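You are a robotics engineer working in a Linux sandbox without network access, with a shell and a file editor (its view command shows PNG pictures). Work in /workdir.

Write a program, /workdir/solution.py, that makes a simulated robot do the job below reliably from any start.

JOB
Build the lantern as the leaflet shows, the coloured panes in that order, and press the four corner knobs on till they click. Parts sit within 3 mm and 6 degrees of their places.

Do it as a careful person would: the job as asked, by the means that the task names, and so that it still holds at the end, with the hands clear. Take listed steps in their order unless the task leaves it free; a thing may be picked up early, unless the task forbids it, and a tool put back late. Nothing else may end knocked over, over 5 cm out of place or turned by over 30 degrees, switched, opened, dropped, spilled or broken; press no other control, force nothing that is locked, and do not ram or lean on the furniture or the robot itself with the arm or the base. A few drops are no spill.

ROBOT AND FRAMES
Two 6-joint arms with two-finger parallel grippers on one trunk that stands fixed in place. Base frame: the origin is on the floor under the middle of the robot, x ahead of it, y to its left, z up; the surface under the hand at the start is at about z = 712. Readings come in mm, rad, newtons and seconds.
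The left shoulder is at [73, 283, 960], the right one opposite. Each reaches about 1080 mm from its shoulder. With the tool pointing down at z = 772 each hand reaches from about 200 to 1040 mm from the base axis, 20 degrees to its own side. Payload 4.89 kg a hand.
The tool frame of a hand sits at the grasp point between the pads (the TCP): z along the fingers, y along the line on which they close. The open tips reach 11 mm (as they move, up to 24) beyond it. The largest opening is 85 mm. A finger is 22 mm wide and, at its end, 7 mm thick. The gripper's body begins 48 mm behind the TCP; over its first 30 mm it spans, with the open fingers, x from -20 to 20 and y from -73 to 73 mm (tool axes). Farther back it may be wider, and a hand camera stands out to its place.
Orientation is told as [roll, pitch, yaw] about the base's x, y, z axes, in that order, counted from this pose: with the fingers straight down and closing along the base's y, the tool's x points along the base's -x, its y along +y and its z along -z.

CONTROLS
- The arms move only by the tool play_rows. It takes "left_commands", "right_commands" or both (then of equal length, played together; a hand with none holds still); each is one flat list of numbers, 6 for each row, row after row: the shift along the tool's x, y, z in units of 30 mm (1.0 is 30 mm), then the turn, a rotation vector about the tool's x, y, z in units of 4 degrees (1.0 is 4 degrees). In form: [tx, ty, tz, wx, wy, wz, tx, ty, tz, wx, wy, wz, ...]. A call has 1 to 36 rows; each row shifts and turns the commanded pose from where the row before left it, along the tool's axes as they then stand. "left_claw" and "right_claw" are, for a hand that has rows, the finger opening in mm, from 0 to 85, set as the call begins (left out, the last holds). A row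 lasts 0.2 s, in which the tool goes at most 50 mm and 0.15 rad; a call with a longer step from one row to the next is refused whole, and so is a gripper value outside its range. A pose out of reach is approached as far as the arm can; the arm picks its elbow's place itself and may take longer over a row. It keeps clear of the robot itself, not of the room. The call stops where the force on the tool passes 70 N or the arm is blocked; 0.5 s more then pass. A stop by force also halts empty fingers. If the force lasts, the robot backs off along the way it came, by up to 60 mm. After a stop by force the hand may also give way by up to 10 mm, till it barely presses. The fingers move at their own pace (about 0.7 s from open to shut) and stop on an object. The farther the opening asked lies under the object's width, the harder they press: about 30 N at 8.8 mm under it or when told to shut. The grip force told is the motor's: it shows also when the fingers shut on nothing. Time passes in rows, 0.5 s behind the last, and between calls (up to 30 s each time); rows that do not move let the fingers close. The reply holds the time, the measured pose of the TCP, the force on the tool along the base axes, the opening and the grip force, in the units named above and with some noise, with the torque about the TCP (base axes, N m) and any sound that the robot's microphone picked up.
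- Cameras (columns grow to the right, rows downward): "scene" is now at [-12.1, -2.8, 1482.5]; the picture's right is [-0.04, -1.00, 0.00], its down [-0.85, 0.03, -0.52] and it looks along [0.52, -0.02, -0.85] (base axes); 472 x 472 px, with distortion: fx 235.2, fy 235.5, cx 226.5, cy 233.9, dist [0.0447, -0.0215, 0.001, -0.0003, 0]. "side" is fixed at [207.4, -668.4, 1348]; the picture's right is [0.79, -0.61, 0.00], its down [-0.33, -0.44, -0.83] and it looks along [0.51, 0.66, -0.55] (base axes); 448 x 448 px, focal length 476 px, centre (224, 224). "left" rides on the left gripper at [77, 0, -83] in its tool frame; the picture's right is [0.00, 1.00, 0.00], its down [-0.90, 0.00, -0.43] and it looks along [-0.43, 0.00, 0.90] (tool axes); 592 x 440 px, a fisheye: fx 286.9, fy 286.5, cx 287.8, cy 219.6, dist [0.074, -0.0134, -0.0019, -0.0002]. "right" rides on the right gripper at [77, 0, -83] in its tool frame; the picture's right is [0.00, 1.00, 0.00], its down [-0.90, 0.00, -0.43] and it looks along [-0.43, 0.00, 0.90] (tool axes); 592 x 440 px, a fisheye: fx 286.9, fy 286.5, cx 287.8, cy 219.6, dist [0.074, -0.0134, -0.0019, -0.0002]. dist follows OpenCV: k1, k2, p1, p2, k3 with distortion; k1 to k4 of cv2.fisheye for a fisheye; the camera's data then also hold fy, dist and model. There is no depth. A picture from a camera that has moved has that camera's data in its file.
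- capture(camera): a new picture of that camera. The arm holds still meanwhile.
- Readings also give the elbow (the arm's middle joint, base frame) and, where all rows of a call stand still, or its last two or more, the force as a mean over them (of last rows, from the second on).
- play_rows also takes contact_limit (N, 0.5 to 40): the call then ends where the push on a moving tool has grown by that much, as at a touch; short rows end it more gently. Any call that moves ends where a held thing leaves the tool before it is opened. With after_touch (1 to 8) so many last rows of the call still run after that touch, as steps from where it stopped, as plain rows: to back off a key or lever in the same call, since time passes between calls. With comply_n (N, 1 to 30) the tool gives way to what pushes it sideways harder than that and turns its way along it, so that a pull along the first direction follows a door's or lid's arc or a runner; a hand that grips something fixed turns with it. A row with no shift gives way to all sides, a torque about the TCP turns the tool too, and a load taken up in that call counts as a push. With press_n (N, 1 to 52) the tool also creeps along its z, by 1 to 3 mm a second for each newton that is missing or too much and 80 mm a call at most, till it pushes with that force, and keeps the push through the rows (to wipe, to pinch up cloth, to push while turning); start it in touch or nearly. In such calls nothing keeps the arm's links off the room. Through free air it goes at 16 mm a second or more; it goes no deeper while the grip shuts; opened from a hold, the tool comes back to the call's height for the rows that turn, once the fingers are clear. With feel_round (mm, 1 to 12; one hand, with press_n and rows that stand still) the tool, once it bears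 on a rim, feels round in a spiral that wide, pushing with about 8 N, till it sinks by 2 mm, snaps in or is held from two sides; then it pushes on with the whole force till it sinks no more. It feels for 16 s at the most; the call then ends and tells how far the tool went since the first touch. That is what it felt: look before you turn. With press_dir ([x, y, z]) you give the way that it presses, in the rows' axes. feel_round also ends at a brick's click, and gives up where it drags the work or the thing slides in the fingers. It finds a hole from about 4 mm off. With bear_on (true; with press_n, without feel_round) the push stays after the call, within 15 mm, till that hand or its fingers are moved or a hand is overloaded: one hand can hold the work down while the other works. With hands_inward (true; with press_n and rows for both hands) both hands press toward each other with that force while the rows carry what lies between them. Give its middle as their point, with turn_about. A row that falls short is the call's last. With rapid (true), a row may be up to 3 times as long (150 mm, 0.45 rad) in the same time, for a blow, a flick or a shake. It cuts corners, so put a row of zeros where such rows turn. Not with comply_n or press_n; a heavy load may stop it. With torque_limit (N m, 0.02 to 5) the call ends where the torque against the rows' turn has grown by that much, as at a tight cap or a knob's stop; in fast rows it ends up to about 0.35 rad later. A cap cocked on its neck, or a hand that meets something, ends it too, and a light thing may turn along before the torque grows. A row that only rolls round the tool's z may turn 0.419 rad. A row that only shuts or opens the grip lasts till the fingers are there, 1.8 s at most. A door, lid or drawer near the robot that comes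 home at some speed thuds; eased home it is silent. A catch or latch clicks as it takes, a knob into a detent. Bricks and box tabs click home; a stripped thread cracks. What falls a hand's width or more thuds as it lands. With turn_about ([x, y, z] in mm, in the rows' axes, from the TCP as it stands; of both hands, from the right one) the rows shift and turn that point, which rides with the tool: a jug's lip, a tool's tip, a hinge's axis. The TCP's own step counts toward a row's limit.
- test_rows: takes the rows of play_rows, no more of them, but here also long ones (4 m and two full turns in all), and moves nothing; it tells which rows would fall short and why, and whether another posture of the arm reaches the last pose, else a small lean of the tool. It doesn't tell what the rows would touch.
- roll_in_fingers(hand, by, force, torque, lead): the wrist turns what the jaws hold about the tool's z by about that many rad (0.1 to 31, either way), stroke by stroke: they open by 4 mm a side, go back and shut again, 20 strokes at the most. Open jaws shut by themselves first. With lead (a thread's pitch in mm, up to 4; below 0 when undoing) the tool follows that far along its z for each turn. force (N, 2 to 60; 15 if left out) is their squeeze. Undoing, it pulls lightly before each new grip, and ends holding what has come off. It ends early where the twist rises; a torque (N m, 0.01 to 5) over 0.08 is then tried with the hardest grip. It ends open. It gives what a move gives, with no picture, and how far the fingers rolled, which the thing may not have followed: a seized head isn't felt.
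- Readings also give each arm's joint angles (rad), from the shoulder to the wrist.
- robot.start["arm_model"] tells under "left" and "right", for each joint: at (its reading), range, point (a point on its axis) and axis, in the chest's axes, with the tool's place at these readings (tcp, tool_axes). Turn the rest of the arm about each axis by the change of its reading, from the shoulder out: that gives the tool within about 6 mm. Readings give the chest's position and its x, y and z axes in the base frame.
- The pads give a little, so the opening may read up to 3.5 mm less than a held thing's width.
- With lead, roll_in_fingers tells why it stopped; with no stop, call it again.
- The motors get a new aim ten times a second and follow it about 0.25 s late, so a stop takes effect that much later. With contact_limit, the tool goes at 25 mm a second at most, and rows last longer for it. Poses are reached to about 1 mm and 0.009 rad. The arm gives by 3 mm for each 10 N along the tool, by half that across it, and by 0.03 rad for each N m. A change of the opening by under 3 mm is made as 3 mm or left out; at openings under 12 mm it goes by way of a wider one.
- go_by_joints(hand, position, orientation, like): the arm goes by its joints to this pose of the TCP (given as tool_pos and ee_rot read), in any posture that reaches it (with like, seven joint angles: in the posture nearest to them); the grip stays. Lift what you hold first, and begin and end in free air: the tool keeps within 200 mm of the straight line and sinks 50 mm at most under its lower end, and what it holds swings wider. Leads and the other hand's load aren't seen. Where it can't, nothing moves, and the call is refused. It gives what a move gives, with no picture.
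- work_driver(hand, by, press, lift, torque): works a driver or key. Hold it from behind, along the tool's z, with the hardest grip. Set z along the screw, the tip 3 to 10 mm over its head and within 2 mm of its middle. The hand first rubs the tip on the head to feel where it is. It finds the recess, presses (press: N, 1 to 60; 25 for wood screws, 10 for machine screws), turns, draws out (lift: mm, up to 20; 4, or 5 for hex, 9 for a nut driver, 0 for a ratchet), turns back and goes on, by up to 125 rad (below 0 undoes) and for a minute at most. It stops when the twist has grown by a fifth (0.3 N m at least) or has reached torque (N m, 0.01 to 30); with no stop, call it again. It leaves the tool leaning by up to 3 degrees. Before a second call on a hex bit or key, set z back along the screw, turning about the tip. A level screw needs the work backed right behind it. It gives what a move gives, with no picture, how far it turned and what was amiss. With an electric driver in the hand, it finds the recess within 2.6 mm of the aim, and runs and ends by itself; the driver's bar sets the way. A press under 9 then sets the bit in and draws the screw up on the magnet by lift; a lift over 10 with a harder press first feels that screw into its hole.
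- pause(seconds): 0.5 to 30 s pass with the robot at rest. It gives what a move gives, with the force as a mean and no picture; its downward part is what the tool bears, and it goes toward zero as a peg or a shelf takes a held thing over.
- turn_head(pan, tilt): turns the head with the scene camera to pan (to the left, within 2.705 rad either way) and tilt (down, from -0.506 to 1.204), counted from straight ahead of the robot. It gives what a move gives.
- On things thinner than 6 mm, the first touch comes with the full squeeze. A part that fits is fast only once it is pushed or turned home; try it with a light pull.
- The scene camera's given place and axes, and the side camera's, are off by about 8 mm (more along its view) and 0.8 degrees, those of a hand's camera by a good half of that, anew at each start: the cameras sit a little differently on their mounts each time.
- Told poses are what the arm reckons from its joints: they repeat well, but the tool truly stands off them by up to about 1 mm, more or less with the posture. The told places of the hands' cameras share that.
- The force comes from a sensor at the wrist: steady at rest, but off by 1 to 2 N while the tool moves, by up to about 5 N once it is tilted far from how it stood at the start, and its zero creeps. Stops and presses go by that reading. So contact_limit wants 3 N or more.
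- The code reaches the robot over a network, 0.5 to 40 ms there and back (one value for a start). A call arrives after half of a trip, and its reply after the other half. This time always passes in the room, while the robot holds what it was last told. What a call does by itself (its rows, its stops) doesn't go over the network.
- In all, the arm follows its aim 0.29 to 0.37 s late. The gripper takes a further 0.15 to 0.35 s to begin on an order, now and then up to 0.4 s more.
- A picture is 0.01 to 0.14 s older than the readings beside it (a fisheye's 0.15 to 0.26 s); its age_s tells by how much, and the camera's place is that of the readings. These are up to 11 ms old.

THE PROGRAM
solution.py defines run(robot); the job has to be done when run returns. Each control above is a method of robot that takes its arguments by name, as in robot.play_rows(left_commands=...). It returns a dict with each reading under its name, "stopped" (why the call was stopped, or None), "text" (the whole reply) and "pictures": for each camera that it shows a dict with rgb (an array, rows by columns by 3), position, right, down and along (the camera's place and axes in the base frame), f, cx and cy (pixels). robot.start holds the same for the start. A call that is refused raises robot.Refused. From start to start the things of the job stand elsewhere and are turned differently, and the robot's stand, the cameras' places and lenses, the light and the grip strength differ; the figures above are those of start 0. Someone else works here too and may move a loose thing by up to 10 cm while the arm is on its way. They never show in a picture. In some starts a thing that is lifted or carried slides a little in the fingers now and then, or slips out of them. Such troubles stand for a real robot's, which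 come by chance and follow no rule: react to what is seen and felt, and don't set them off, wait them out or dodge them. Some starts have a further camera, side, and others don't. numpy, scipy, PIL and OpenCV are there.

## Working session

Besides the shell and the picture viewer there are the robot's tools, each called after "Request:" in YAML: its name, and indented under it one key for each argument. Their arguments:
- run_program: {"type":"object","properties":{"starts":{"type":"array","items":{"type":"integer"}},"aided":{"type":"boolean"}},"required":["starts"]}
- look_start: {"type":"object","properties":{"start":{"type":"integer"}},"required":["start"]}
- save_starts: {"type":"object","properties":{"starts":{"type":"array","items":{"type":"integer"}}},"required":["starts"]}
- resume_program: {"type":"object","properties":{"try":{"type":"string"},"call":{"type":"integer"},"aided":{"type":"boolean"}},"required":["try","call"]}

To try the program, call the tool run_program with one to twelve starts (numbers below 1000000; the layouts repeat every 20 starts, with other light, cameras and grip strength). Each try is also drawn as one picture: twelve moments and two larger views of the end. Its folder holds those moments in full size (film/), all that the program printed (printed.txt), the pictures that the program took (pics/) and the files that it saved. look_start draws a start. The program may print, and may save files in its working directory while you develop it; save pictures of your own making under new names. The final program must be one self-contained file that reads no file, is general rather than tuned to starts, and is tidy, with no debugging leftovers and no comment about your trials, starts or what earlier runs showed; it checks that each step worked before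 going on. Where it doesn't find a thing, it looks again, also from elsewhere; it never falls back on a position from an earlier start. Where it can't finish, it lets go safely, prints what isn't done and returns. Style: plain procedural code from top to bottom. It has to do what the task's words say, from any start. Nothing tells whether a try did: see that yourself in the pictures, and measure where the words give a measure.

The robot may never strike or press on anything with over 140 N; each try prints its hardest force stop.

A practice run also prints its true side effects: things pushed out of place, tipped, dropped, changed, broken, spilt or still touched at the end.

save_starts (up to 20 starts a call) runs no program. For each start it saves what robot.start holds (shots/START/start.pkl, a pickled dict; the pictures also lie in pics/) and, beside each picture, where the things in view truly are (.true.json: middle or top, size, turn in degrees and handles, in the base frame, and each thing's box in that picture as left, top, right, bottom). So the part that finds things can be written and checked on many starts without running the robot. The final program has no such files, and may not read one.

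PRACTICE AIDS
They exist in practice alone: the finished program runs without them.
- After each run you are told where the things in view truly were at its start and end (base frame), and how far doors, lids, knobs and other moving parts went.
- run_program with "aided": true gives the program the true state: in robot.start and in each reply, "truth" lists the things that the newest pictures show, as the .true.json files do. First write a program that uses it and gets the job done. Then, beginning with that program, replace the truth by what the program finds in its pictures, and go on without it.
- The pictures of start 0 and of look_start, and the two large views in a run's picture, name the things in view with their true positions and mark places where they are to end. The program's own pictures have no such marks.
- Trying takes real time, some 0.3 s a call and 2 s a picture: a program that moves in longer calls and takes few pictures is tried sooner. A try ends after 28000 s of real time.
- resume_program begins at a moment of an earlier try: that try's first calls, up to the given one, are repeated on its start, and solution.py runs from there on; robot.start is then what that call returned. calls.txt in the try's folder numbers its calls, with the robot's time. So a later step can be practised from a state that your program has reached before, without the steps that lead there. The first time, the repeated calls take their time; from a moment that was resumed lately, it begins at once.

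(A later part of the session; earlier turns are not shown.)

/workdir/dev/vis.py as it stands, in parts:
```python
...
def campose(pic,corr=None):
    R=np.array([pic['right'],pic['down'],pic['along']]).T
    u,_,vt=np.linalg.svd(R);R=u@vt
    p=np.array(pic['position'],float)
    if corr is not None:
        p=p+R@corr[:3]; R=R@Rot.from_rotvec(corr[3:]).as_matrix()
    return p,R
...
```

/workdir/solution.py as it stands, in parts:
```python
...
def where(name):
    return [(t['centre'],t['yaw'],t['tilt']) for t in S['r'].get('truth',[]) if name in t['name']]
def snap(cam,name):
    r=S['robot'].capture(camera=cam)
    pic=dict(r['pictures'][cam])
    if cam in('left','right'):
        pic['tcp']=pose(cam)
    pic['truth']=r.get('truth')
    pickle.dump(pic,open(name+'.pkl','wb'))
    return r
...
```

View /workdir/view/a.png

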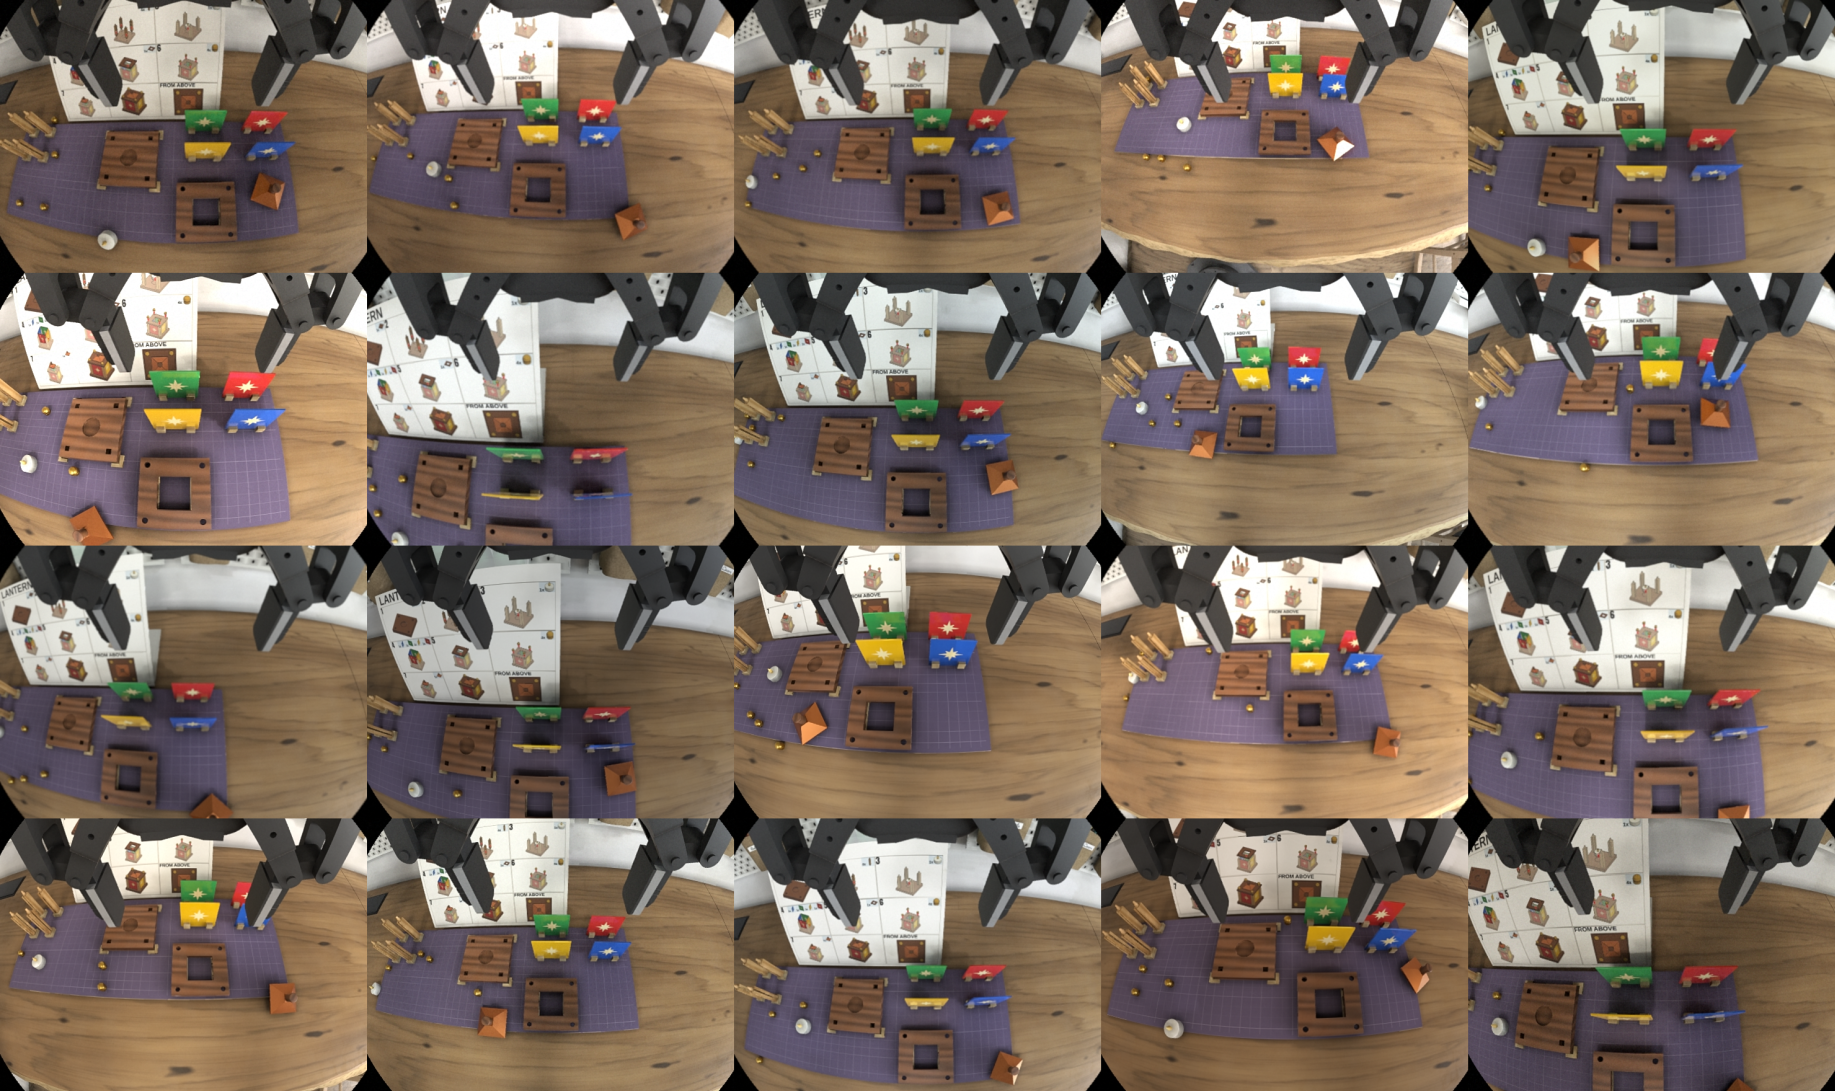

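```bash
mkdir -p /workdir/src && cd /workdir
cat > src/10_head.py <<'EOF'
"""Builds the lantern kit in the leaflet's order: posts, tea light, panes, top frame, knobs, roof.

Parts are found by colour in the hand cameras' pictures and measured by fitting their edges.
Each one is taken, measured again in the fingers together with its seat, eased in by touch and
checked. Lengths are in mm, angles in degrees, and poses are 4 x 4 matrices in the base frame.
"""
import itertools
from types import SimpleNamespace

import cv2
import numpy as np
from scipy.spatial import ConvexHull, cKDTree
from scipy.spatial.transform import Rotation

HANDS = ("left", "right")
TABLE_Z = 712.0
BOARD_Z = TABLE_Z + 6.0
TOOL_DOWN = np.diag([-1.0, 1.0, -1.0, 1.0])

world = SimpleNamespace()


class Unfinished(Exception):
    """A step that cannot be completed."""


# ---------------------------------------------------------------- poses

def pose(position=(0, 0, 0), yaw=0.0, pitch=0.0, roll=0.0):
    matrix = np.eye(4)
    matrix[:3, :3] = Rotation.from_euler("xyz", [roll, pitch, yaw], degrees=True).as_matrix()
    matrix[:3, 3] = position
    return matrix


def small_move(step):
    """The pose for a shift and a rotation vector in radians."""
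    matrix = np.eye(4)
    matrix[:3, :3] = Rotation.from_rotvec(step[3:]).as_matrix()
    matrix[:3, 3] = step[:3]
    return matrix


def step_between(a, b):
    """Shift and rotation vector from pose a to pose b, in the axes of a."""
    change = inverse(a) @ b
    return np.r_[change[:3, 3], Rotation.from_matrix(change[:3, :3]).as_rotvec()]


def inverse(matrix):
    return np.linalg.inv(matrix)


def carry(matrix, points):
    return np.asarray(points, float) @ matrix[:3, :3].T + matrix[:3, 3]


def shifted(matrix, x=0.0, y=0.0, z=0.0):
    return pose((x, y, z)) @ matrix


def at_height(matrix, z):
    return shifted(matrix, z=z - matrix[2, 3])


def unit(vectors):
    return vectors / (np.linalg.norm(vectors, axis=-1, keepdims=True) + 1e-12)


def wrap(angle, period=360.0):
    return (angle + period / 2) % period - period / 2


def yaw_of(matrix):
    return np.degrees(np.arctan2(-matrix[0, 1], matrix[1, 1]))


def tilt_of(matrix):
    return np.degrees(np.arccos(np.clip(matrix[2, 2], -1, 1)))


def apart(a, b):
    """Level distance between two poses."""
    return float(np.hypot(*(a[:2, 3] - b[:2, 3])))


EOF
cat > src/20_shapes.py <<'EOF'
# ---------------------------------------------------------------- shapes of the parts
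# A shape has sharp edges, turned surfaces (whose outline depends on the view) and convex solids.

def square(half, z, x=0.0, y=0.0):
    return [(x + a * half, y + b * half, z) for a, b in ((1, 1), (-1, 1), (-1, -1), (1, -1))]


def circle(radius, z, x=0.0, y=0.0, count=24):
    turn = np.arange(count) * 2 * np.pi / count
    return [(x + radius * np.cos(t), y + radius * np.sin(t), z) for t in turn]


def loop(points):
    return list(zip(points, points[1:] + points[:1]))


def block(xs, ys, zs):
    return list(itertools.product(xs, ys, zs))


def block_edges(corners):
    return [(a, b) for a, b in itertools.combinations(corners, 2) if np.sum(np.not_equal(a, b)) == 1]


def turned_solid(profile, inset=0.0):
    return [p for radius, z in profile for p in circle(radius - inset, z, count=8)]


def solid(corners):
    corners = np.array(corners, float)
    return SimpleNamespace(corners=corners, planes=np.unique(ConvexHull(corners).equations.round(5), axis=0))


def shape(edges, solids, turned=(), spacing=2.0):
    points, tangents = [], []
    for a, b in np.array(edges, float):
        length = np.linalg.norm(b - a)
        trim = 1.0 if length > 8 else 0.0
        count = max(1, round((length - 2 * trim) / spacing))
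        for along in trim + (np.arange(count) + 0.5) * (length - 2 * trim) / count:
            points.append(a + (b - a) * along / length)
            tangents.append((b - a) / length)
    bands = []
    for profile in turned:
        for a, b in zip(np.array(profile[:-1], float), np.array(profile[1:], float)):
            count = max(1, round(np.linalg.norm(b - a) / 0.8))
            normal = unit(np.array([b[1] - a[1], a[0] - b[0]]))
            bands += [np.r_[a + (b - a) * (i + 0.5) / count, normal] for i in range(count)]
    return SimpleNamespace(points=np.array(points), tangents=np.array(tangents),
                           bands=np.array(bands).reshape(-1, 4), solids=[solid(s) for s in solids])


CORNER = 47.5                   # mortises, pegs and holes lie this far from the lantern's axis in x and y
CORNERS = [(CORNER, CORNER), (-CORNER, CORNER), (-CORNER, -CORNER), (CORNER, -CORNER)]
BASE_HEIGHT = 16.0
TENON = 11.0
POST_HEIGHT = 92.0
PEG = [(4.5, 92.0), (4.5, 99.0), (2.9, 102.0), (2.9, 108.0)]
PANE_HEIGHT = 90.0
FRAME_HEIGHT = 9.0
KNOB = [(8.5, 0.0), (8.5, 3.0), (7.5, 5.0), (9.0, 8.0), (9.5, 10.0), (9.3, 13.0), (8.0, 16.0), (5.5, 18.5), (2.0, 20.0)]
LIGHT = [(19.0, 0.0), (19.0, 18.0)]
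HANDLE = [(8.0, 30.0), (8.0, 44.0)]


def base_shape():
    """Origin in the middle of the top face."""
    body = block((-65, 65), (-65, 65), (-BASE_HEIGHT, 0))
    edges = loop(square(65, 0)) + loop(circle(20.5, 0))
    for x, y in CORNERS:
        edges += 2 * loop(square(5.3, 0, x, y))
    return shape(edges, [body])


def post_shape():
    """Origin on the axis at the shoulder above the tenon; the grooves face -x and -y."""
    section = [(9, 9), (-9, 9), (-9, 2.1), (-4, 2.1), (-4, -2.1), (-9, -2.1), (-9, -9),
               (-2.1, -9), (-2.1, -4), (2.1, -4), (2.1, -9), (9, -9)]
    edges = [((x, y, 0), (x, y, POST_HEIGHT)) for x, y in section if max(abs(x), abs(y)) == 9]
    edges += 2 * (loop([(x, y, POST_HEIGHT) for x, y in section]) + loop([(x, y, 0) for x, y in section]))
    edges += loop(circle(PEG[-1][0], PEG[-1][1], count=12))
    solids = [block((-9, 9), (-9, 9), (0, POST_HEIGHT)), block((-5, 5), (-5, 5), (-TENON, 0)), turned_solid(PEG, 0.5)]
    return shape(edges, solids, [PEG])


def pane_shape():
    """Origin in the middle of the lower edge; x runs along that edge."""
    body = block((-42.5, 42.5), (-1.5, 1.5), (0, PANE_HEIGHT))
    edges = block_edges(body)
    ends = [(a, b) for a, b in edges if a[1] != b[1]]
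    return shape(edges + 5 * ends, [body])


def frame_shape():
    """Origin in the middle of the lower face."""
    top = FRAME_HEIGHT
    edges = block_edges(block((-60, 60), (-60, 60), (0, top))) + loop(square(28, top)) + loop(square(28, 0))
    for x, y in CORNERS:
        edges += loop(circle(5, top, x, y))
    bars = [block((-60, 60), (28 * s, 60 * s), (0, top)) for s in (1, -1)]
    bars += [block((28 * s, 60 * s), (-60, 60), (0, top)) for s in (1, -1)]
    return shape(edges, bars)


def knob_shape():
    """Origin in the middle of the foot."""
    return shape(loop(circle(KNOB[0][0], 0, count=36)), [turned_solid(KNOB, 0.6)], [KNOB])


def light_shape():
    """Origin in the middle of the foot."""
    edges = [edge for radius, z in LIGHT for edge in loop(circle(radius, z, count=48))]
    return shape(edges, [turned_solid(LIGHT), turned_solid([(4, 18), (4, 30), (1, 36)])], [LIGHT])


def roof_shape():
    """Origin in the middle under the eaves; the plug for the frame's window hangs below."""
    eaves, ridge = square(33, 0), square(6, 28)
    edges = loop(eaves) + list(zip(eaves, ridge)) + loop(circle(10, 46))
    solids = [eaves + ridge, block((-27.5, 27.5), (-27.5, 27.5), (-6, 0)), turned_solid([(8, 24), (10, 46)], 0.5)]
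    return shape(edges, solids, [HANDLE])


SHAPES = {"base": base_shape(), "post": post_shape(), "pane": pane_shape(), "frame": frame_shape(),
          "knob": knob_shape(), "light": light_shape(), "roof": roof_shape()}


def new_part(kind, place, name=None):
    """A part lies at its pose in the base frame, or in the tool frame while a hand holds it."""
    return SimpleNamespace(kind=kind, name=name or kind, pose=place, hand=None, built=False)


def fingertip(width):
    """How far the tips reach beyond the grasp point at an opening."""
    return np.sqrt(57.15 ** 2 - (min(width, 85) / 2 - 5) ** 2) - 32.1


def gripper_solids(width):
    """Corner points of the pads, links and palm in the tool frame."""
    tip, inner = fingertip(width), width / 2
    pad = block((-11, 11), (inner, inner + 7), (tip,)) + block((-11, 11), (inner, inner + 13), (tip - 7, tip - 40))
    link = (block((-14, 14), (inner, inner + 30), (tip - 44, tip - 54)) + block((-14, 14), (inner, inner + 14), (tip - 36,))
            + block((-20, 20), (inner + 6, inner + 24), (tip - 48,)) + block((-20, 20), (6, 64 + width / 9), (-62, -82)))
    fingers = [np.array(piece) * (1, side, 1) for piece in (pad, link) for side in (1, -1)]
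    return fingers + [np.array(block((-20, 20), (-40, 40), (-48, -90)))]


EOF
cat > src/30_camera.py <<'EOF'
# ---------------------------------------------------------------- hand cameras

def camera_pose(picture):
    u, _, v = np.linalg.svd(np.array([picture["right"], picture["down"], picture["along"]]).T)
    matrix = pose(picture["position"])
    matrix[:3, :3] = u @ v
    return matrix


def make_view(hand, picture):
    return SimpleNamespace(
        hand=hand, rgb=picture["rgb"], image=picture["rgb"].astype(np.float32), flow=None, tints=None,
        tool=camera_pose(picture) @ inverse(world.told_mount[hand]),
        focal=np.array([picture["f"], picture["fy"]]), centre=np.array([picture["cx"], picture["cy"]]),
        dist=picture["dist"], fingers=[solid(s) for s in gripper_solids(width_of(hand))])


def look(hand):
    return make_view(hand, world.robot.capture(camera=hand)["pictures"][hand])


def eye(view):
    return view.tool @ world.mount[view.hand]


def project(view, points):
    """Pixels of points given in the base frame."""
    local = carry(inverse(eye(view)), points)
    across = np.hypot(local[..., 0], local[..., 1]) + 1e-9
    angle = np.minimum(np.arctan2(across, local[..., 2]), 1.4)
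    radius = angle * np.polyval([*view.dist[::-1], 1.0], angle * angle)
    return view.centre + view.focal * local[..., :2] * (radius / across)[..., None]


def in_picture(view, pixels, border=6):
    size = np.array(view.rgb.shape[1::-1])
    inside = np.all((pixels > border) & (pixels < size - 1 - border), axis=-1)
    return inside & (np.linalg.norm(pixels - view.centre, axis=-1) < 1.1 * view.focal[0] - border)


def sample(image, pixels, method=cv2.INTER_LINEAR):
    """Values of an image at a two-dimensional array of pixels."""
    return cv2.remap(image, pixels.astype(np.float32), None, method, borderMode=cv2.BORDER_REPLICATE)


def hidden(points, origin, solids, place, margin):
    """Which points the solids, grown by a margin, hide from an origin."""
    back = inverse(place)
    origin = carry(back, origin)
    rays = carry(back, points) - origin
    covered = np.zeros(len(points), bool)
    for piece in solids:
        outside = piece.planes[:, :3] @ origin + piece.planes[:, 3] - margin
        rate = rays @ piece.planes[:, :3].T
        rate[np.abs(rate) < 1e-9] = 1e-9
        reach = -outside / rate
        enter = np.where(rate < 0, reach, 0).max(axis=1)
        leave = np.where(rate > 0, reach, 1).min(axis=1)
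        covered |= enter < np.minimum(leave, 1)
    return covered


def place_in(view, part):
    return view.tool @ part.pose if part.hand else part.pose


def in_sight(view, points, part=None, others=()):
    """Which points are in the picture and not behind the fingers, the part itself or other parts."""
    origin = eye(view)[:3, 3]
    seen = in_picture(view, project(view, points)) & ~hidden(points, origin, view.fingers, view.tool, 0.8)
    if part is not None:
        seen &= ~hidden(points, origin, SHAPES[part.kind].solids, place_in(view, part), -0.05)
    for other in others:
        if other is not part and other.hand in (None, view.hand):
            margin = -0.3 if part is not None and part.built and other.built else 1.0
            seen[seen] = ~hidden(points[seen], origin, SHAPES[other.kind].solids, place_in(view, other), margin)
    return seen


# ---------------------------------------------------------------- fitting shapes to edges

def outline(view, part, others):
    """Visible edge points of a part in its own frame, with their normals in the picture."""
    model, place = SHAPES[part.kind], place_in(view, part)
    origin = carry(inverse(place), eye(view)[:3, 3])
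    radius, z, outward, upward = model.bands.T
    cosine = (radius - upward * (origin[2] - z) / (outward + 1e-9)) / np.hypot(*origin[:2])
    points, tangents = [model.points], [model.tangents]
    for side in (1, -1):
        turn = np.arctan2(origin[1], origin[0]) + side * np.arccos(np.clip(cosine, -1, 1))
        rim = np.c_[radius * np.cos(turn), radius * np.sin(turn), z][np.abs(cosine) < 1]
        normal = np.c_[outward * np.cos(turn), outward * np.sin(turn), upward][np.abs(cosine) < 1]
        points.append(rim)
        tangents.append(unit(np.cross(normal, rim - origin)))
    points, tangents = np.vstack(points), np.vstack(tangents)
    seen = in_sight(view, carry(place, points), part, others)
    points, tangents = points[seen], tangents[seen]
    along = unit(project(view, carry(place, points + 0.1 * tangents)) - project(view, carry(place, points)))
    return points, along[:, ::-1] * (1, -1)


def nearest_edges(view, pixels, normals, span):
    """Offset along the normal to the best edge within a span of pixels, and that edge's contrast."""
    steps = np.arange(-span - 1.5, span + 1.6, 0.5)
    line = pixels[:, None] + steps[None, :, None] * normals[:, None]
    aside = normals[:, None, ::-1] * (1, -1)
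    profile = sum(sample(view.image, line + k * aside, cv2.INTER_CUBIC) for k in (-1, 0, 1)) / 3
    slope = np.linalg.norm(profile[:, 4:] + profile[:, 3:-1] - profile[:, 1:-3] - profile[:, :-4], axis=2) / 3
    before, here, after = slope[:, :-2], slope[:, 1:-1], slope[:, 2:]
    offsets = steps[3:-3] + 0.25 * (before - after) / np.minimum(before - 2 * here + after, -1e-6)
    merit = np.sqrt(here) * ((here >= before) & (here > after)) * np.exp(-(steps[3:-3] / span) ** 2)
    best = np.arange(len(pixels)), merit.argmax(axis=1)
    found = merit[best] > 0
    return np.where(found, offsets[best], 0), np.where(found, here[best], 0)


def crowded(pixels, normals):
    """Which edge points have a parallel edge so close that the two blur into one."""
    pairs = cKDTree(pixels).query_pairs(3.0, output_type="ndarray")
    a, b = pairs.T
    gap = np.abs(np.sum((pixels[a] - pixels[b]) * normals[a], axis=1))
    close = (np.abs(np.sum(normals[a] * normals[b], axis=1)) > 0.95) & (gap > 0.9) & (gap < 2.6)
    return np.isin(np.arange(len(pixels)), pairs[close])


def edge_equations(view, part, others, span):
    """Per edge point: how its offset changes as the part and the camera move, the offset, and a weight."""
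    points, normals = outline(view, part, others)
    if len(points) == 0:
        return np.zeros((0, 6)), np.zeros((0, 6)), np.zeros(0), np.zeros(0)
    place, camera = place_in(view, part), eye(view)
    spots = carry(place, points)
    pixels = project(view, spots)
    offsets, contrast = nearest_edges(view, pixels, normals, span)
    pull = np.stack([np.sum((project(view, spots + 0.01 * axis) - pixels) * normals, axis=1) for axis in np.eye(3)], 1) / 0.01
    on_part, on_camera = pull @ place[:3, :3], -pull @ camera[:3, :3]
    weights = contrast ** 2 / (contrast ** 2 + 36) / (1 + (offsets / (0.25 * span)) ** 2) ** 2
    return (np.c_[on_part, np.cross(points, on_part)],
            np.c_[on_camera, np.cross(carry(inverse(camera), spots), on_camera)],
            offsets, weights * np.where(crowded(pixels, normals), 0.15, 1.0))


def fit(views, slack, others=(), spans=(5, 4, 3, 2, 2, 2), mount_slack=None):
    """Moves parts until their edges lie on the pictures' edges.

    slack lists (part, expected pose, spread), with the spread in mm and degrees along the part's own
    axes. With mount_slack the camera's place on the hand is fitted too.
    """
    hand = views[0].hand
    priors = [(expected, spread) for _, expected, spread in slack]
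    if mount_slack:
        priors.append((world.told_mount[hand], mount_slack))
    stiffness = np.concatenate([np.r_[spread[:3], np.radians(spread[3:])] for _, spread in priors]) ** -2.0
    for span in spans:
        now = [part.pose for part, _, _ in slack] + [world.mount[hand]]
        matrix = np.diag(stiffness)
        vector = stiffness * np.concatenate([step_between(a, b) for a, (b, _) in zip(now, priors)])
        for view, (i, (part, _, _)) in itertools.product(views, enumerate(slack)):
            on_part, on_camera, offsets, weights = edge_equations(view, part, others, span)
            rows = np.zeros((len(offsets), len(stiffness)))
            rows[:, 6 * i:6 * i + 6] = on_part
            if mount_slack:
                rows[:, -6:] = on_camera
            matrix += rows.T @ (rows * weights[:, None])
            vector += rows.T @ (offsets * weights)
        steps = np.linalg.solve(matrix, vector).reshape(-1, 6)
        for (part, _, _), step in zip(slack, steps):
            part.pose = part.pose @ small_move(step)
        if mount_slack:
            world.mount[hand] = world.mount[hand] @ small_move(steps[-1])


def edge_flow(view):
    """Per pixel the doubled angle of the colour gradient, as a vector that saturates with contrast."""
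    if view.flow is None:
        smooth = cv2.GaussianBlur(view.image, (0, 0), 0.8)
        gx, gy = (cv2.Sobel(smooth, cv2.CV_32F, *order) / 8 for order in ((1, 0), (0, 1)))
        xx, xy, yy = (gx * gx).sum(2), (gx * gy).sum(2), (gy * gy).sum(2)
        view.flow = np.dstack([xx - yy, 2 * xy]) / (xx + yy + 36)[..., None]
    return view.flow


def edge_scores(views, part, moves, others=()):
    """How well the part's edges meet the pictures' (up to 1) after each of some moves in its own frame."""
    total, count = np.zeros(len(moves)), 0
    for view in views:
        points, normals = outline(view, part, others)
        points, normals = points[::len(points) // 250 + 1], normals[::len(points) // 250 + 1]
        if len(points):
            places = place_in(view, part) @ np.array(moves)
            spots = points @ places[:, :3, :3].transpose(0, 2, 1) + places[:, None, :3, 3]
            doubled = np.c_[normals[:, 0] ** 2 - normals[:, 1] ** 2, 2 * normals[:, 0] * normals[:, 1]]
            total += np.sum(sample(edge_flow(view), project(view, spots)) * doubled, axis=(1, 2))
            count += len(points)
    return total / max(count, 20)


def match(views, part, others=()):
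    return edge_scores(views, part, [np.eye(4)], others)[0]


def spread_of(reach, step):
    return step * np.arange(-round(reach / step), round(reach / step) + 1)


def shifts(xs=(0,), ys=(0,), zs=(0,)):
    moves = np.tile(np.eye(4), (len(xs) * len(ys) * len(zs), 1, 1))
    moves[:, :3, 3] = block(xs, ys, zs)
    return moves


def best_pose(views, part, starts, moves, others=()):
    """Puts the part at the start pose and move that suit the pictures best; returns the score."""
    results = []
    for start in starts:
        part.pose = start
        scores = edge_scores(views, part, moves, others)
        results.append((scores.max(), start @ moves[scores.argmax()]))
    score, part.pose = max(results, key=lambda result: result[0])
    return score


EOF
cat > src/40_motion.py <<'EOF'
# ---------------------------------------------------------------- moving the arms

def tool_of(hand):
    """The measured pose of a hand."""
    roll, pitch, yaw = np.degrees(world.reply[hand + "_ee_rot"])
    return pose(world.reply[hand + "_tool_pos"], yaw, pitch, roll) @ TOOL_DOWN


def width_of(hand):
    return world.reply[hand + "_width"]


def force_on(hand):
    return np.array(world.reply.get(hand + "_mean force", world.reply[hand + "_ft_force"]), float)


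def bearing(hand, point):
    """The direction from a hand's shoulder to a point."""
    x, y = np.asarray(point)[:2] - world.shoulder[hand][:2]
    return np.degrees(np.arctan2(y, x))


def stretch(hand, tool):
    """The distance that upper arm and forearm must span for a pose; infinite if the wrist cannot turn so."""
    wrist = tool[:3, 3] - WRIST_TO_TOOL * tool[:3, 2] - world.shoulder[hand]
    side = 1 if hand == "left" else -1
    heading = np.arctan2(wrist[1], wrist[0]) + side * np.arcsin(min(1, WRIST_OFFSET / np.hypot(*wrist[:2])))
    across = np.array([-np.sin(heading), np.cos(heading), 0])
    link = unit(np.cross(tool[:3, 2], across))
    roll = np.degrees(np.arccos(np.clip(-tool[:3, 0] @ link, -1, 1)))
    if roll > WRIST_ROLL or abs(across @ tool[:3, 2]) > 0.8:
        return np.inf
    return float(np.linalg.norm(wrist + side * WRIST_OFFSET * across - WRIST_LINK * link))


def rows_between(start, goal, step):
    """Rows along a straight line. The hand turns by way of straight ahead, never round the back."""
    swing = yaw_of(goal) - yaw_of(start)
    level = pose(yaw=-swing) @ goal
    lean = step_between(start, level)[3:]
    travel = goal[:3, 3] - start[:3, 3]
    count = max(1, int(np.ceil(max(np.linalg.norm(travel) / step, (abs(np.radians(swing)) + np.linalg.norm(lean)) / 0.13))))
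    path = []
    for share in np.linspace(0, 1, count + 1):
        path.append(pose(yaw=share * swing) @ start @ small_move(np.r_[0, 0, 0, share * lean]))
        path[-1][:3, 3] = start[:3, 3] + share * travel
    return [step_between(a, b) / ROW_UNITS for a, b in zip(path, path[1:])]


def move(hand, goal, step=40.0, claw=None, rest=0, **options):
    """Moves a hand in a straight line; tells whether it got there without being stopped."""
    rows = rows_between(world.aim[hand], goal, step) + [np.zeros(6)] * rest
    if claw is not None:
        options[hand + "_claw"] = float(claw)
    for chunk in np.array_split(np.array(rows), -(-len(rows) // 36)):
        world.reply = world.robot.play_rows(**{hand + "_commands": chunk.ravel().tolist()}, **options)
        if world.reply["stopped"]:
            break
    tool = tool_of(hand)
    miss = step_between(goal, tool)
    turned_short = np.linalg.norm(miss[3:]) > np.radians(1.5)
    arrived = not world.reply["stopped"] and np.linalg.norm(miss[:3]) < 4 and not turned_short
    world.aim[hand] = (tool if turned_short else goal).copy()
    if not arrived:
        world.aim[hand][:3, 3] = tool[:3, 3]
    return arrived


def set_claw(hand, opening, rest=3):
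    move(hand, world.aim[hand], claw=opening, rest=rest)
    return width_of(hand)


EOF
python3 - <<'EOF'
import re
s=open('/workdir/src/10_head.py').read()
s=s.replace("TOOL_DOWN = np.diag([-1.0, 1.0, -1.0, 1.0])\n","""TOOL_DOWN = np.diag([-1.0, 1.0, -1.0, 1.0])
ROW_UNITS = np.array([30.0] * 3 + [np.radians(4)] * 3)
WRIST_TO_TOOL, WRIST_OFFSET, WRIST_LINK = 242.0, 134.0, 100.0
WRIST_ROLL = 155.0              # usable turn of the last joint, either way
MAX_STRETCH = 795.0             # shoulder to wrist with the elbow still well bent
""")
open('/workdir/src/10_head.py','w').write(s)
EOF
cat > src/50_find.py <<'EOF'
# ---------------------------------------------------------------- finding the parts

def begin(robot):
    world.robot, world.reply, world.parts = robot, robot.start, []
    world.aim, world.shoulder, world.told_mount, world.mount = {}, {}, {}, {}
    chest = np.array(robot.start["chest position"])
    for hand in HANDS:
        world.aim[hand] = tool_of(hand)
        world.shoulder[hand] = chest + robot.start["arm_model"][hand]["point"][0]
        world.told_mount[hand] = inverse(tool_of(hand)) @ camera_pose(robot.start["pictures"][hand])
        world.mount[hand] = world.told_mount[hand]


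def viewpoint(hand, target, yaw, height, lean=0.0, towards=0.0, ahead=22.0):
    """A tool pose at a height from which the camera sees the target, `ahead` degrees off the fingers' line."""
    tool = pose(yaw=towards, pitch=-lean) @ pose(yaw=yaw - towards) @ TOOL_DOWN
    camera = carry(tool, world.mount[hand][:3, 3])
    ray = tool[:3, :3] @ (-np.sin(np.radians(ahead)), 0, np.cos(np.radians(ahead)))
    tool[:3, 3] = target - camera + ray * (height + camera[2] - target[2]) / ray[2]
    return tool


EOF
cat > dev/build.sh <<'EOF'
#!/bin/bash
cd /workdir; cat src/[0-9]*.py "$@" > solution.py; python3 -m py_compile solution.py && wc -l solution.py
EOF
chmod +x dev/build.sh
cat > dev/col1.py <<'EOF'
import pickle
def run(robot):
    begin(robot)
    fr=[t for t in robot.start['truth'] if 'base' in t['name']][0]['centre']
    B=np.array([fr[0],fr[1],734.])
    out={}
    def shot(h,name):
        r=robot.capture(camera=h); out[name]=dict(hand=h,pic=dict(r['pictures'][h]),width=width_of(h),tool=tool_of(h))
    for h,dys in(('left',(150,330)),('right',(-20,-240))):
        pass
    move('right',pose((B[0]-60,B[1]-260,1000))@TOOL_DOWN,rest=1); shot('right','s0')
    move('left',pose((B[0]-60,B[1]+150,1000))@TOOL_DOWN,rest=1); shot('left','s1')
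    move('left',pose((B[0]-60,B[1]+350,1000))@TOOL_DOWN,rest=1); shot('left','s2')
    move('right',pose((B[0]-60,B[1]-50,1000))@TOOL_DOWN,rest=1); shot('right','s3')
    for h,o,sg in(('right','left',1),('left','right',-1)):
        move(o,pose((500,sg*480,1000))@TOOL_DOWN)
        b=bearing(h,B);n=0
        for yaw,lean,tw in((0,0,0),(b+70,12,b),(b,22,b+60),(b,22,b-60),(b-70,12,b)):
            for extra in (0,8,16,24):
                T=viewpoint(h,B,yaw,870,lean+extra,tw if lean else b,ahead=22)
                if stretch(h,T)<MAX_STRETCH: break
            else: print('skip',h,yaw); continue
            ok=move(h,T,rest=1); 
            q=world.reply[h+'_joint angles']
            print(h,round(yaw),lean+extra,ok,round(stretch(h,T)),round(float(np.sqrt(425**2+392**2+2*425*392*np.cos(q[3])))),np.round(tool_of(h)[:3,3]-T[:3,3],1),np.round(np.degrees(step_between(T,tool_of(h))[3:]),2),q[6])
            shot(h,f'{h}{n}');n+=1
        move(h,at_height(world.aim[h],950))
    pickle.dump(out,open('views.pkl','wb'))
EOF
dev/build.sh dev/col1.py
```

```text
582 solution.py
```

Request:
run_program:
  starts: [0,3]
  aided: true

```text
start 0: the program ran to its end; ended at 46 s after 32 calls; force stops 0; side effects: none; picture: runs/010_start0/film.png
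truly, at the start (base frame, mm): grooved lantern post middle [775.0, 280.0, 778.0], turned -90.0 degrees; grooved lantern post middle [775.0, 210.0, 778.0], turned -90.0 degrees; grooved lantern post middle [700.0, 280.0, 778.0], turned 0.0 degrees; grooved lantern post middle [700.0, 210.0, 778.0], turned 0.0 degrees; red resin pane middle [779.0, -355.0, 763.0], turned -90.0 degrees; yellow resin pane middle [709.0, -220.0, 763.0], turned -90.0 degrees; green resin pane middle [779.0, -220.0, 763.0], turned -90.0 degrees; blue resin pane middle [709.0, -355.0, 763.0], turned -90.0 degrees; battery tea light middle [519.0, -17.0, 735.0], turned -168.0 degrees; lantern top frame middle [590.0, -220.0, 730.0], turned -90.0 degrees; copper lantern roof middle [627.0, -359.0, 744.0], turned -115.0 degrees; corner knob middle [707.0, 165.0, 728.0], turned 160.0 degrees; corner knob middle [570.0, 167.0, 728.0], turned -77.0 degrees; corner knob middle [817.0, 213.0, 722.0], turned -170.0 degrees; corner knob middle [565.0, 264.0, 728.0], turned -115.0 degrees; lantern base middle [705.0, -50.0, 726.0], turned -90.0 degrees
truly, at the end (base frame, mm): grooved lantern post middle [775.0, 280.0, 778.0], turned -90.0 degrees; grooved lantern post middle [775.0, 210.0, 778.0], turned -90.0 degrees; grooved lantern post middle [700.0, 280.0, 778.0], turned 0.0 degrees; grooved lantern post middle [700.0, 210.0, 778.0], turned 0.0 degrees; red resin pane middle [779.0, -355.0, 763.0], turned -90.0 degrees; yellow resin pane middle [709.0, -220.0, 763.0], turned -90.0 degrees; green resin pane middle [779.0, -220.0, 763.0], turned -90.0 degrees; blue resin pane middle [709.0, -355.0, 763.0], turned -90.0 degrees; battery tea light middle [519.0, -17.0, 735.0], turned -168.0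 degrees; lantern top frame middle [590.0, -220.0, 730.0], turned -90.0 degrees; copper lantern roof middle [627.0, -359.0, 744.0], turned -115.0 degrees; corner knob middle [707.0, 165.0, 728.0], turned 160.0 degrees; corner knob middle [570.0, 167.0, 728.0], turned -77.0 degrees; corner knob middle [817.0, 213.0, 722.0], turned -170.0 degrees; corner knob middle [565.0, 264.0, 728.0], turned -115.0 degrees; lantern base middle [705.0, -50.0, 726.0], turned -90.0 degrees
right 0 0 True 640 640 [-0.4  0.4 -0.2] [-0.    0.11 -0.  ] 0.347
right 100 12 True 562 561 [0.5 0.3 0.1] [0.22 0.02 0.03] -1.438
right 30 22 True 567 566 [ 0.1  0.3 -0.1] [-0.04 -0.17 -0.13] -0.386
right 30 22 True 565 566 [0.  0.4 0.9] [-0.09 -0.03  0.01] -0.044
right -40 12 True 563 563 [0.1 0.3 0.4] [-0.12 -0.07 -0.18] 1.038
left 0 0 True 694 694 [-0.5 -0.3 -1.2] [0. 0. 0.] 0.468
left 34 12 True 616 617 [-0.1 -0.5 -0.4] [0.   0.32 0.07] 1.052
left -36 22 True 619 620 [0.6 0.1 0. ] [ 0.07  0.22 -0.02] -0.044
left -36 22 True 620 621 [0.3 0.1 0.1] [-0.08  0.2  -0.03] -0.354
left -106 12 True 617 616 [ 0.1  0.4 -0.1] [-0.23  0.05 -0.18] -1.421

start 3: the program crashed; ended at 0 s after 0 calls; force stops 0; side effects: none; picture: runs/010_start3/film.png
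truly, at the start (base frame, mm): grooved lantern post middle [825.0, 130.0, 778.0], turned -90.0 degrees; grooved lantern post middle [825.0, 60.0, 778.0], turned -90.0 degrees; grooved lantern post middle [750.0, 130.0, 778.0], turned 0.0 degrees; grooved lantern post middle [750.0, 60.0, 778.0], turned 0.0 degrees; red resin pane middle [829.0, -505.0, 763.0], turned -90.0 degrees; yellow resin pane middle [759.0, -370.0, 763.0], turned -90.0 degrees; green resin pane middle [829.0, -370.0, 763.0], turned -90.0 degrees; blue resin pane middle [759.0, -505.0, 763.0], turned -90.0 degrees; battery tea light middle [662.0, -91.0, 736.0], turned 157.0 degrees; lantern top frame middle [640.0, -370.0, 730.0], turned -90.0 degrees; copper lantern roof middle [611.0, -493.0, 744.0], turned -56.0 degrees; corner knob middle [869.0, 156.0, 722.0], turned 13.0 degrees; corner knob middle [563.0, -40.0, 722.0], turned -178.0 degrees; corner knob middle [564.0, 17.0, 722.0], turned 40.0 degrees; corner knob middle [543.0, -128.0, 722.0], turned -117.0 degrees; lantern project board middle [715.0, -200.0, 724.0], turned -90.0 degrees
truly, at the end (base frame, mm): grooved lantern post middle [825.0, 130.0, 778.0], turned -90.0 degrees; grooved lantern post middle [825.0, 60.0, 778.0], turned -90.0 degrees; grooved lantern post middle [750.0, 130.0, 778.0], turned 0.0 degrees; grooved lantern post middle [750.0, 60.0, 778.0], turned 0.0 degrees; red resin pane middle [829.0, -505.0, 763.0], turned -90.0 degrees; yellow resin pane middle [759.0, -370.0, 763.0], turned -90.0 degrees; green resin pane middle [829.0, -370.0, 763.0], turned -90.0 degrees; blue resin pane middle [759.0, -505.0, 763.0], turned -90.0 degrees; battery tea light middle [662.0, -91.0, 736.0], turned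 157.0 degrees; lantern top frame middle [640.0, -370.0, 730.0], turned -90.0 degrees; copper lantern roof middle [611.0, -493.0, 744.0], turned -56.0 degrees; corner knob middle [869.0, 156.0, 722.0], turned 13.0 degrees; corner knob middle [563.0, -40.0, 722.0], turned -178.0 degrees; corner knob middle [564.0, 17.0, 722.0], turned 40.0 degrees; corner knob middle [543.0, -128.0, 722.0], turned -117.0 degrees; lantern project board middle [715.0, -200.0, 724.0], turned -90.0 degrees
Traceback (most recent call last):
  File "solution.py", line 558, in run
    fr=[t for t in robot.start['truth'] if 'base' in t['name']][0]['centre']
       ~~~~~~~~~~~~~~~~~~~~~~~~~~~~~~~~~~~~~~~~~~~~~~~~~~~~~~~~^^^
IndexError: list index out of range
```

```bash
cd /workdir && python3 - <<'EOF'
s=open('dev/col1.py').read()
s=s.replace("fr=[t for t in robot.start['truth'] if 'base' in t['name']][0]['centre']\n    B=np.array([fr[0],fr[1],734.])","fr=[t for t in robot.start['truth'] if 'frame' in t['name']][0]['centre']\n    B=np.array([fr[0]+115,fr[1]+170,734.])")
s=s.replace("            print(h,round(yaw)","            if not ok: print(h,round(yaw)")
open('dev/col1.py','w').write(s)
EOF
dev/build.sh dev/col1.py
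```

```text
582 solution.py
```

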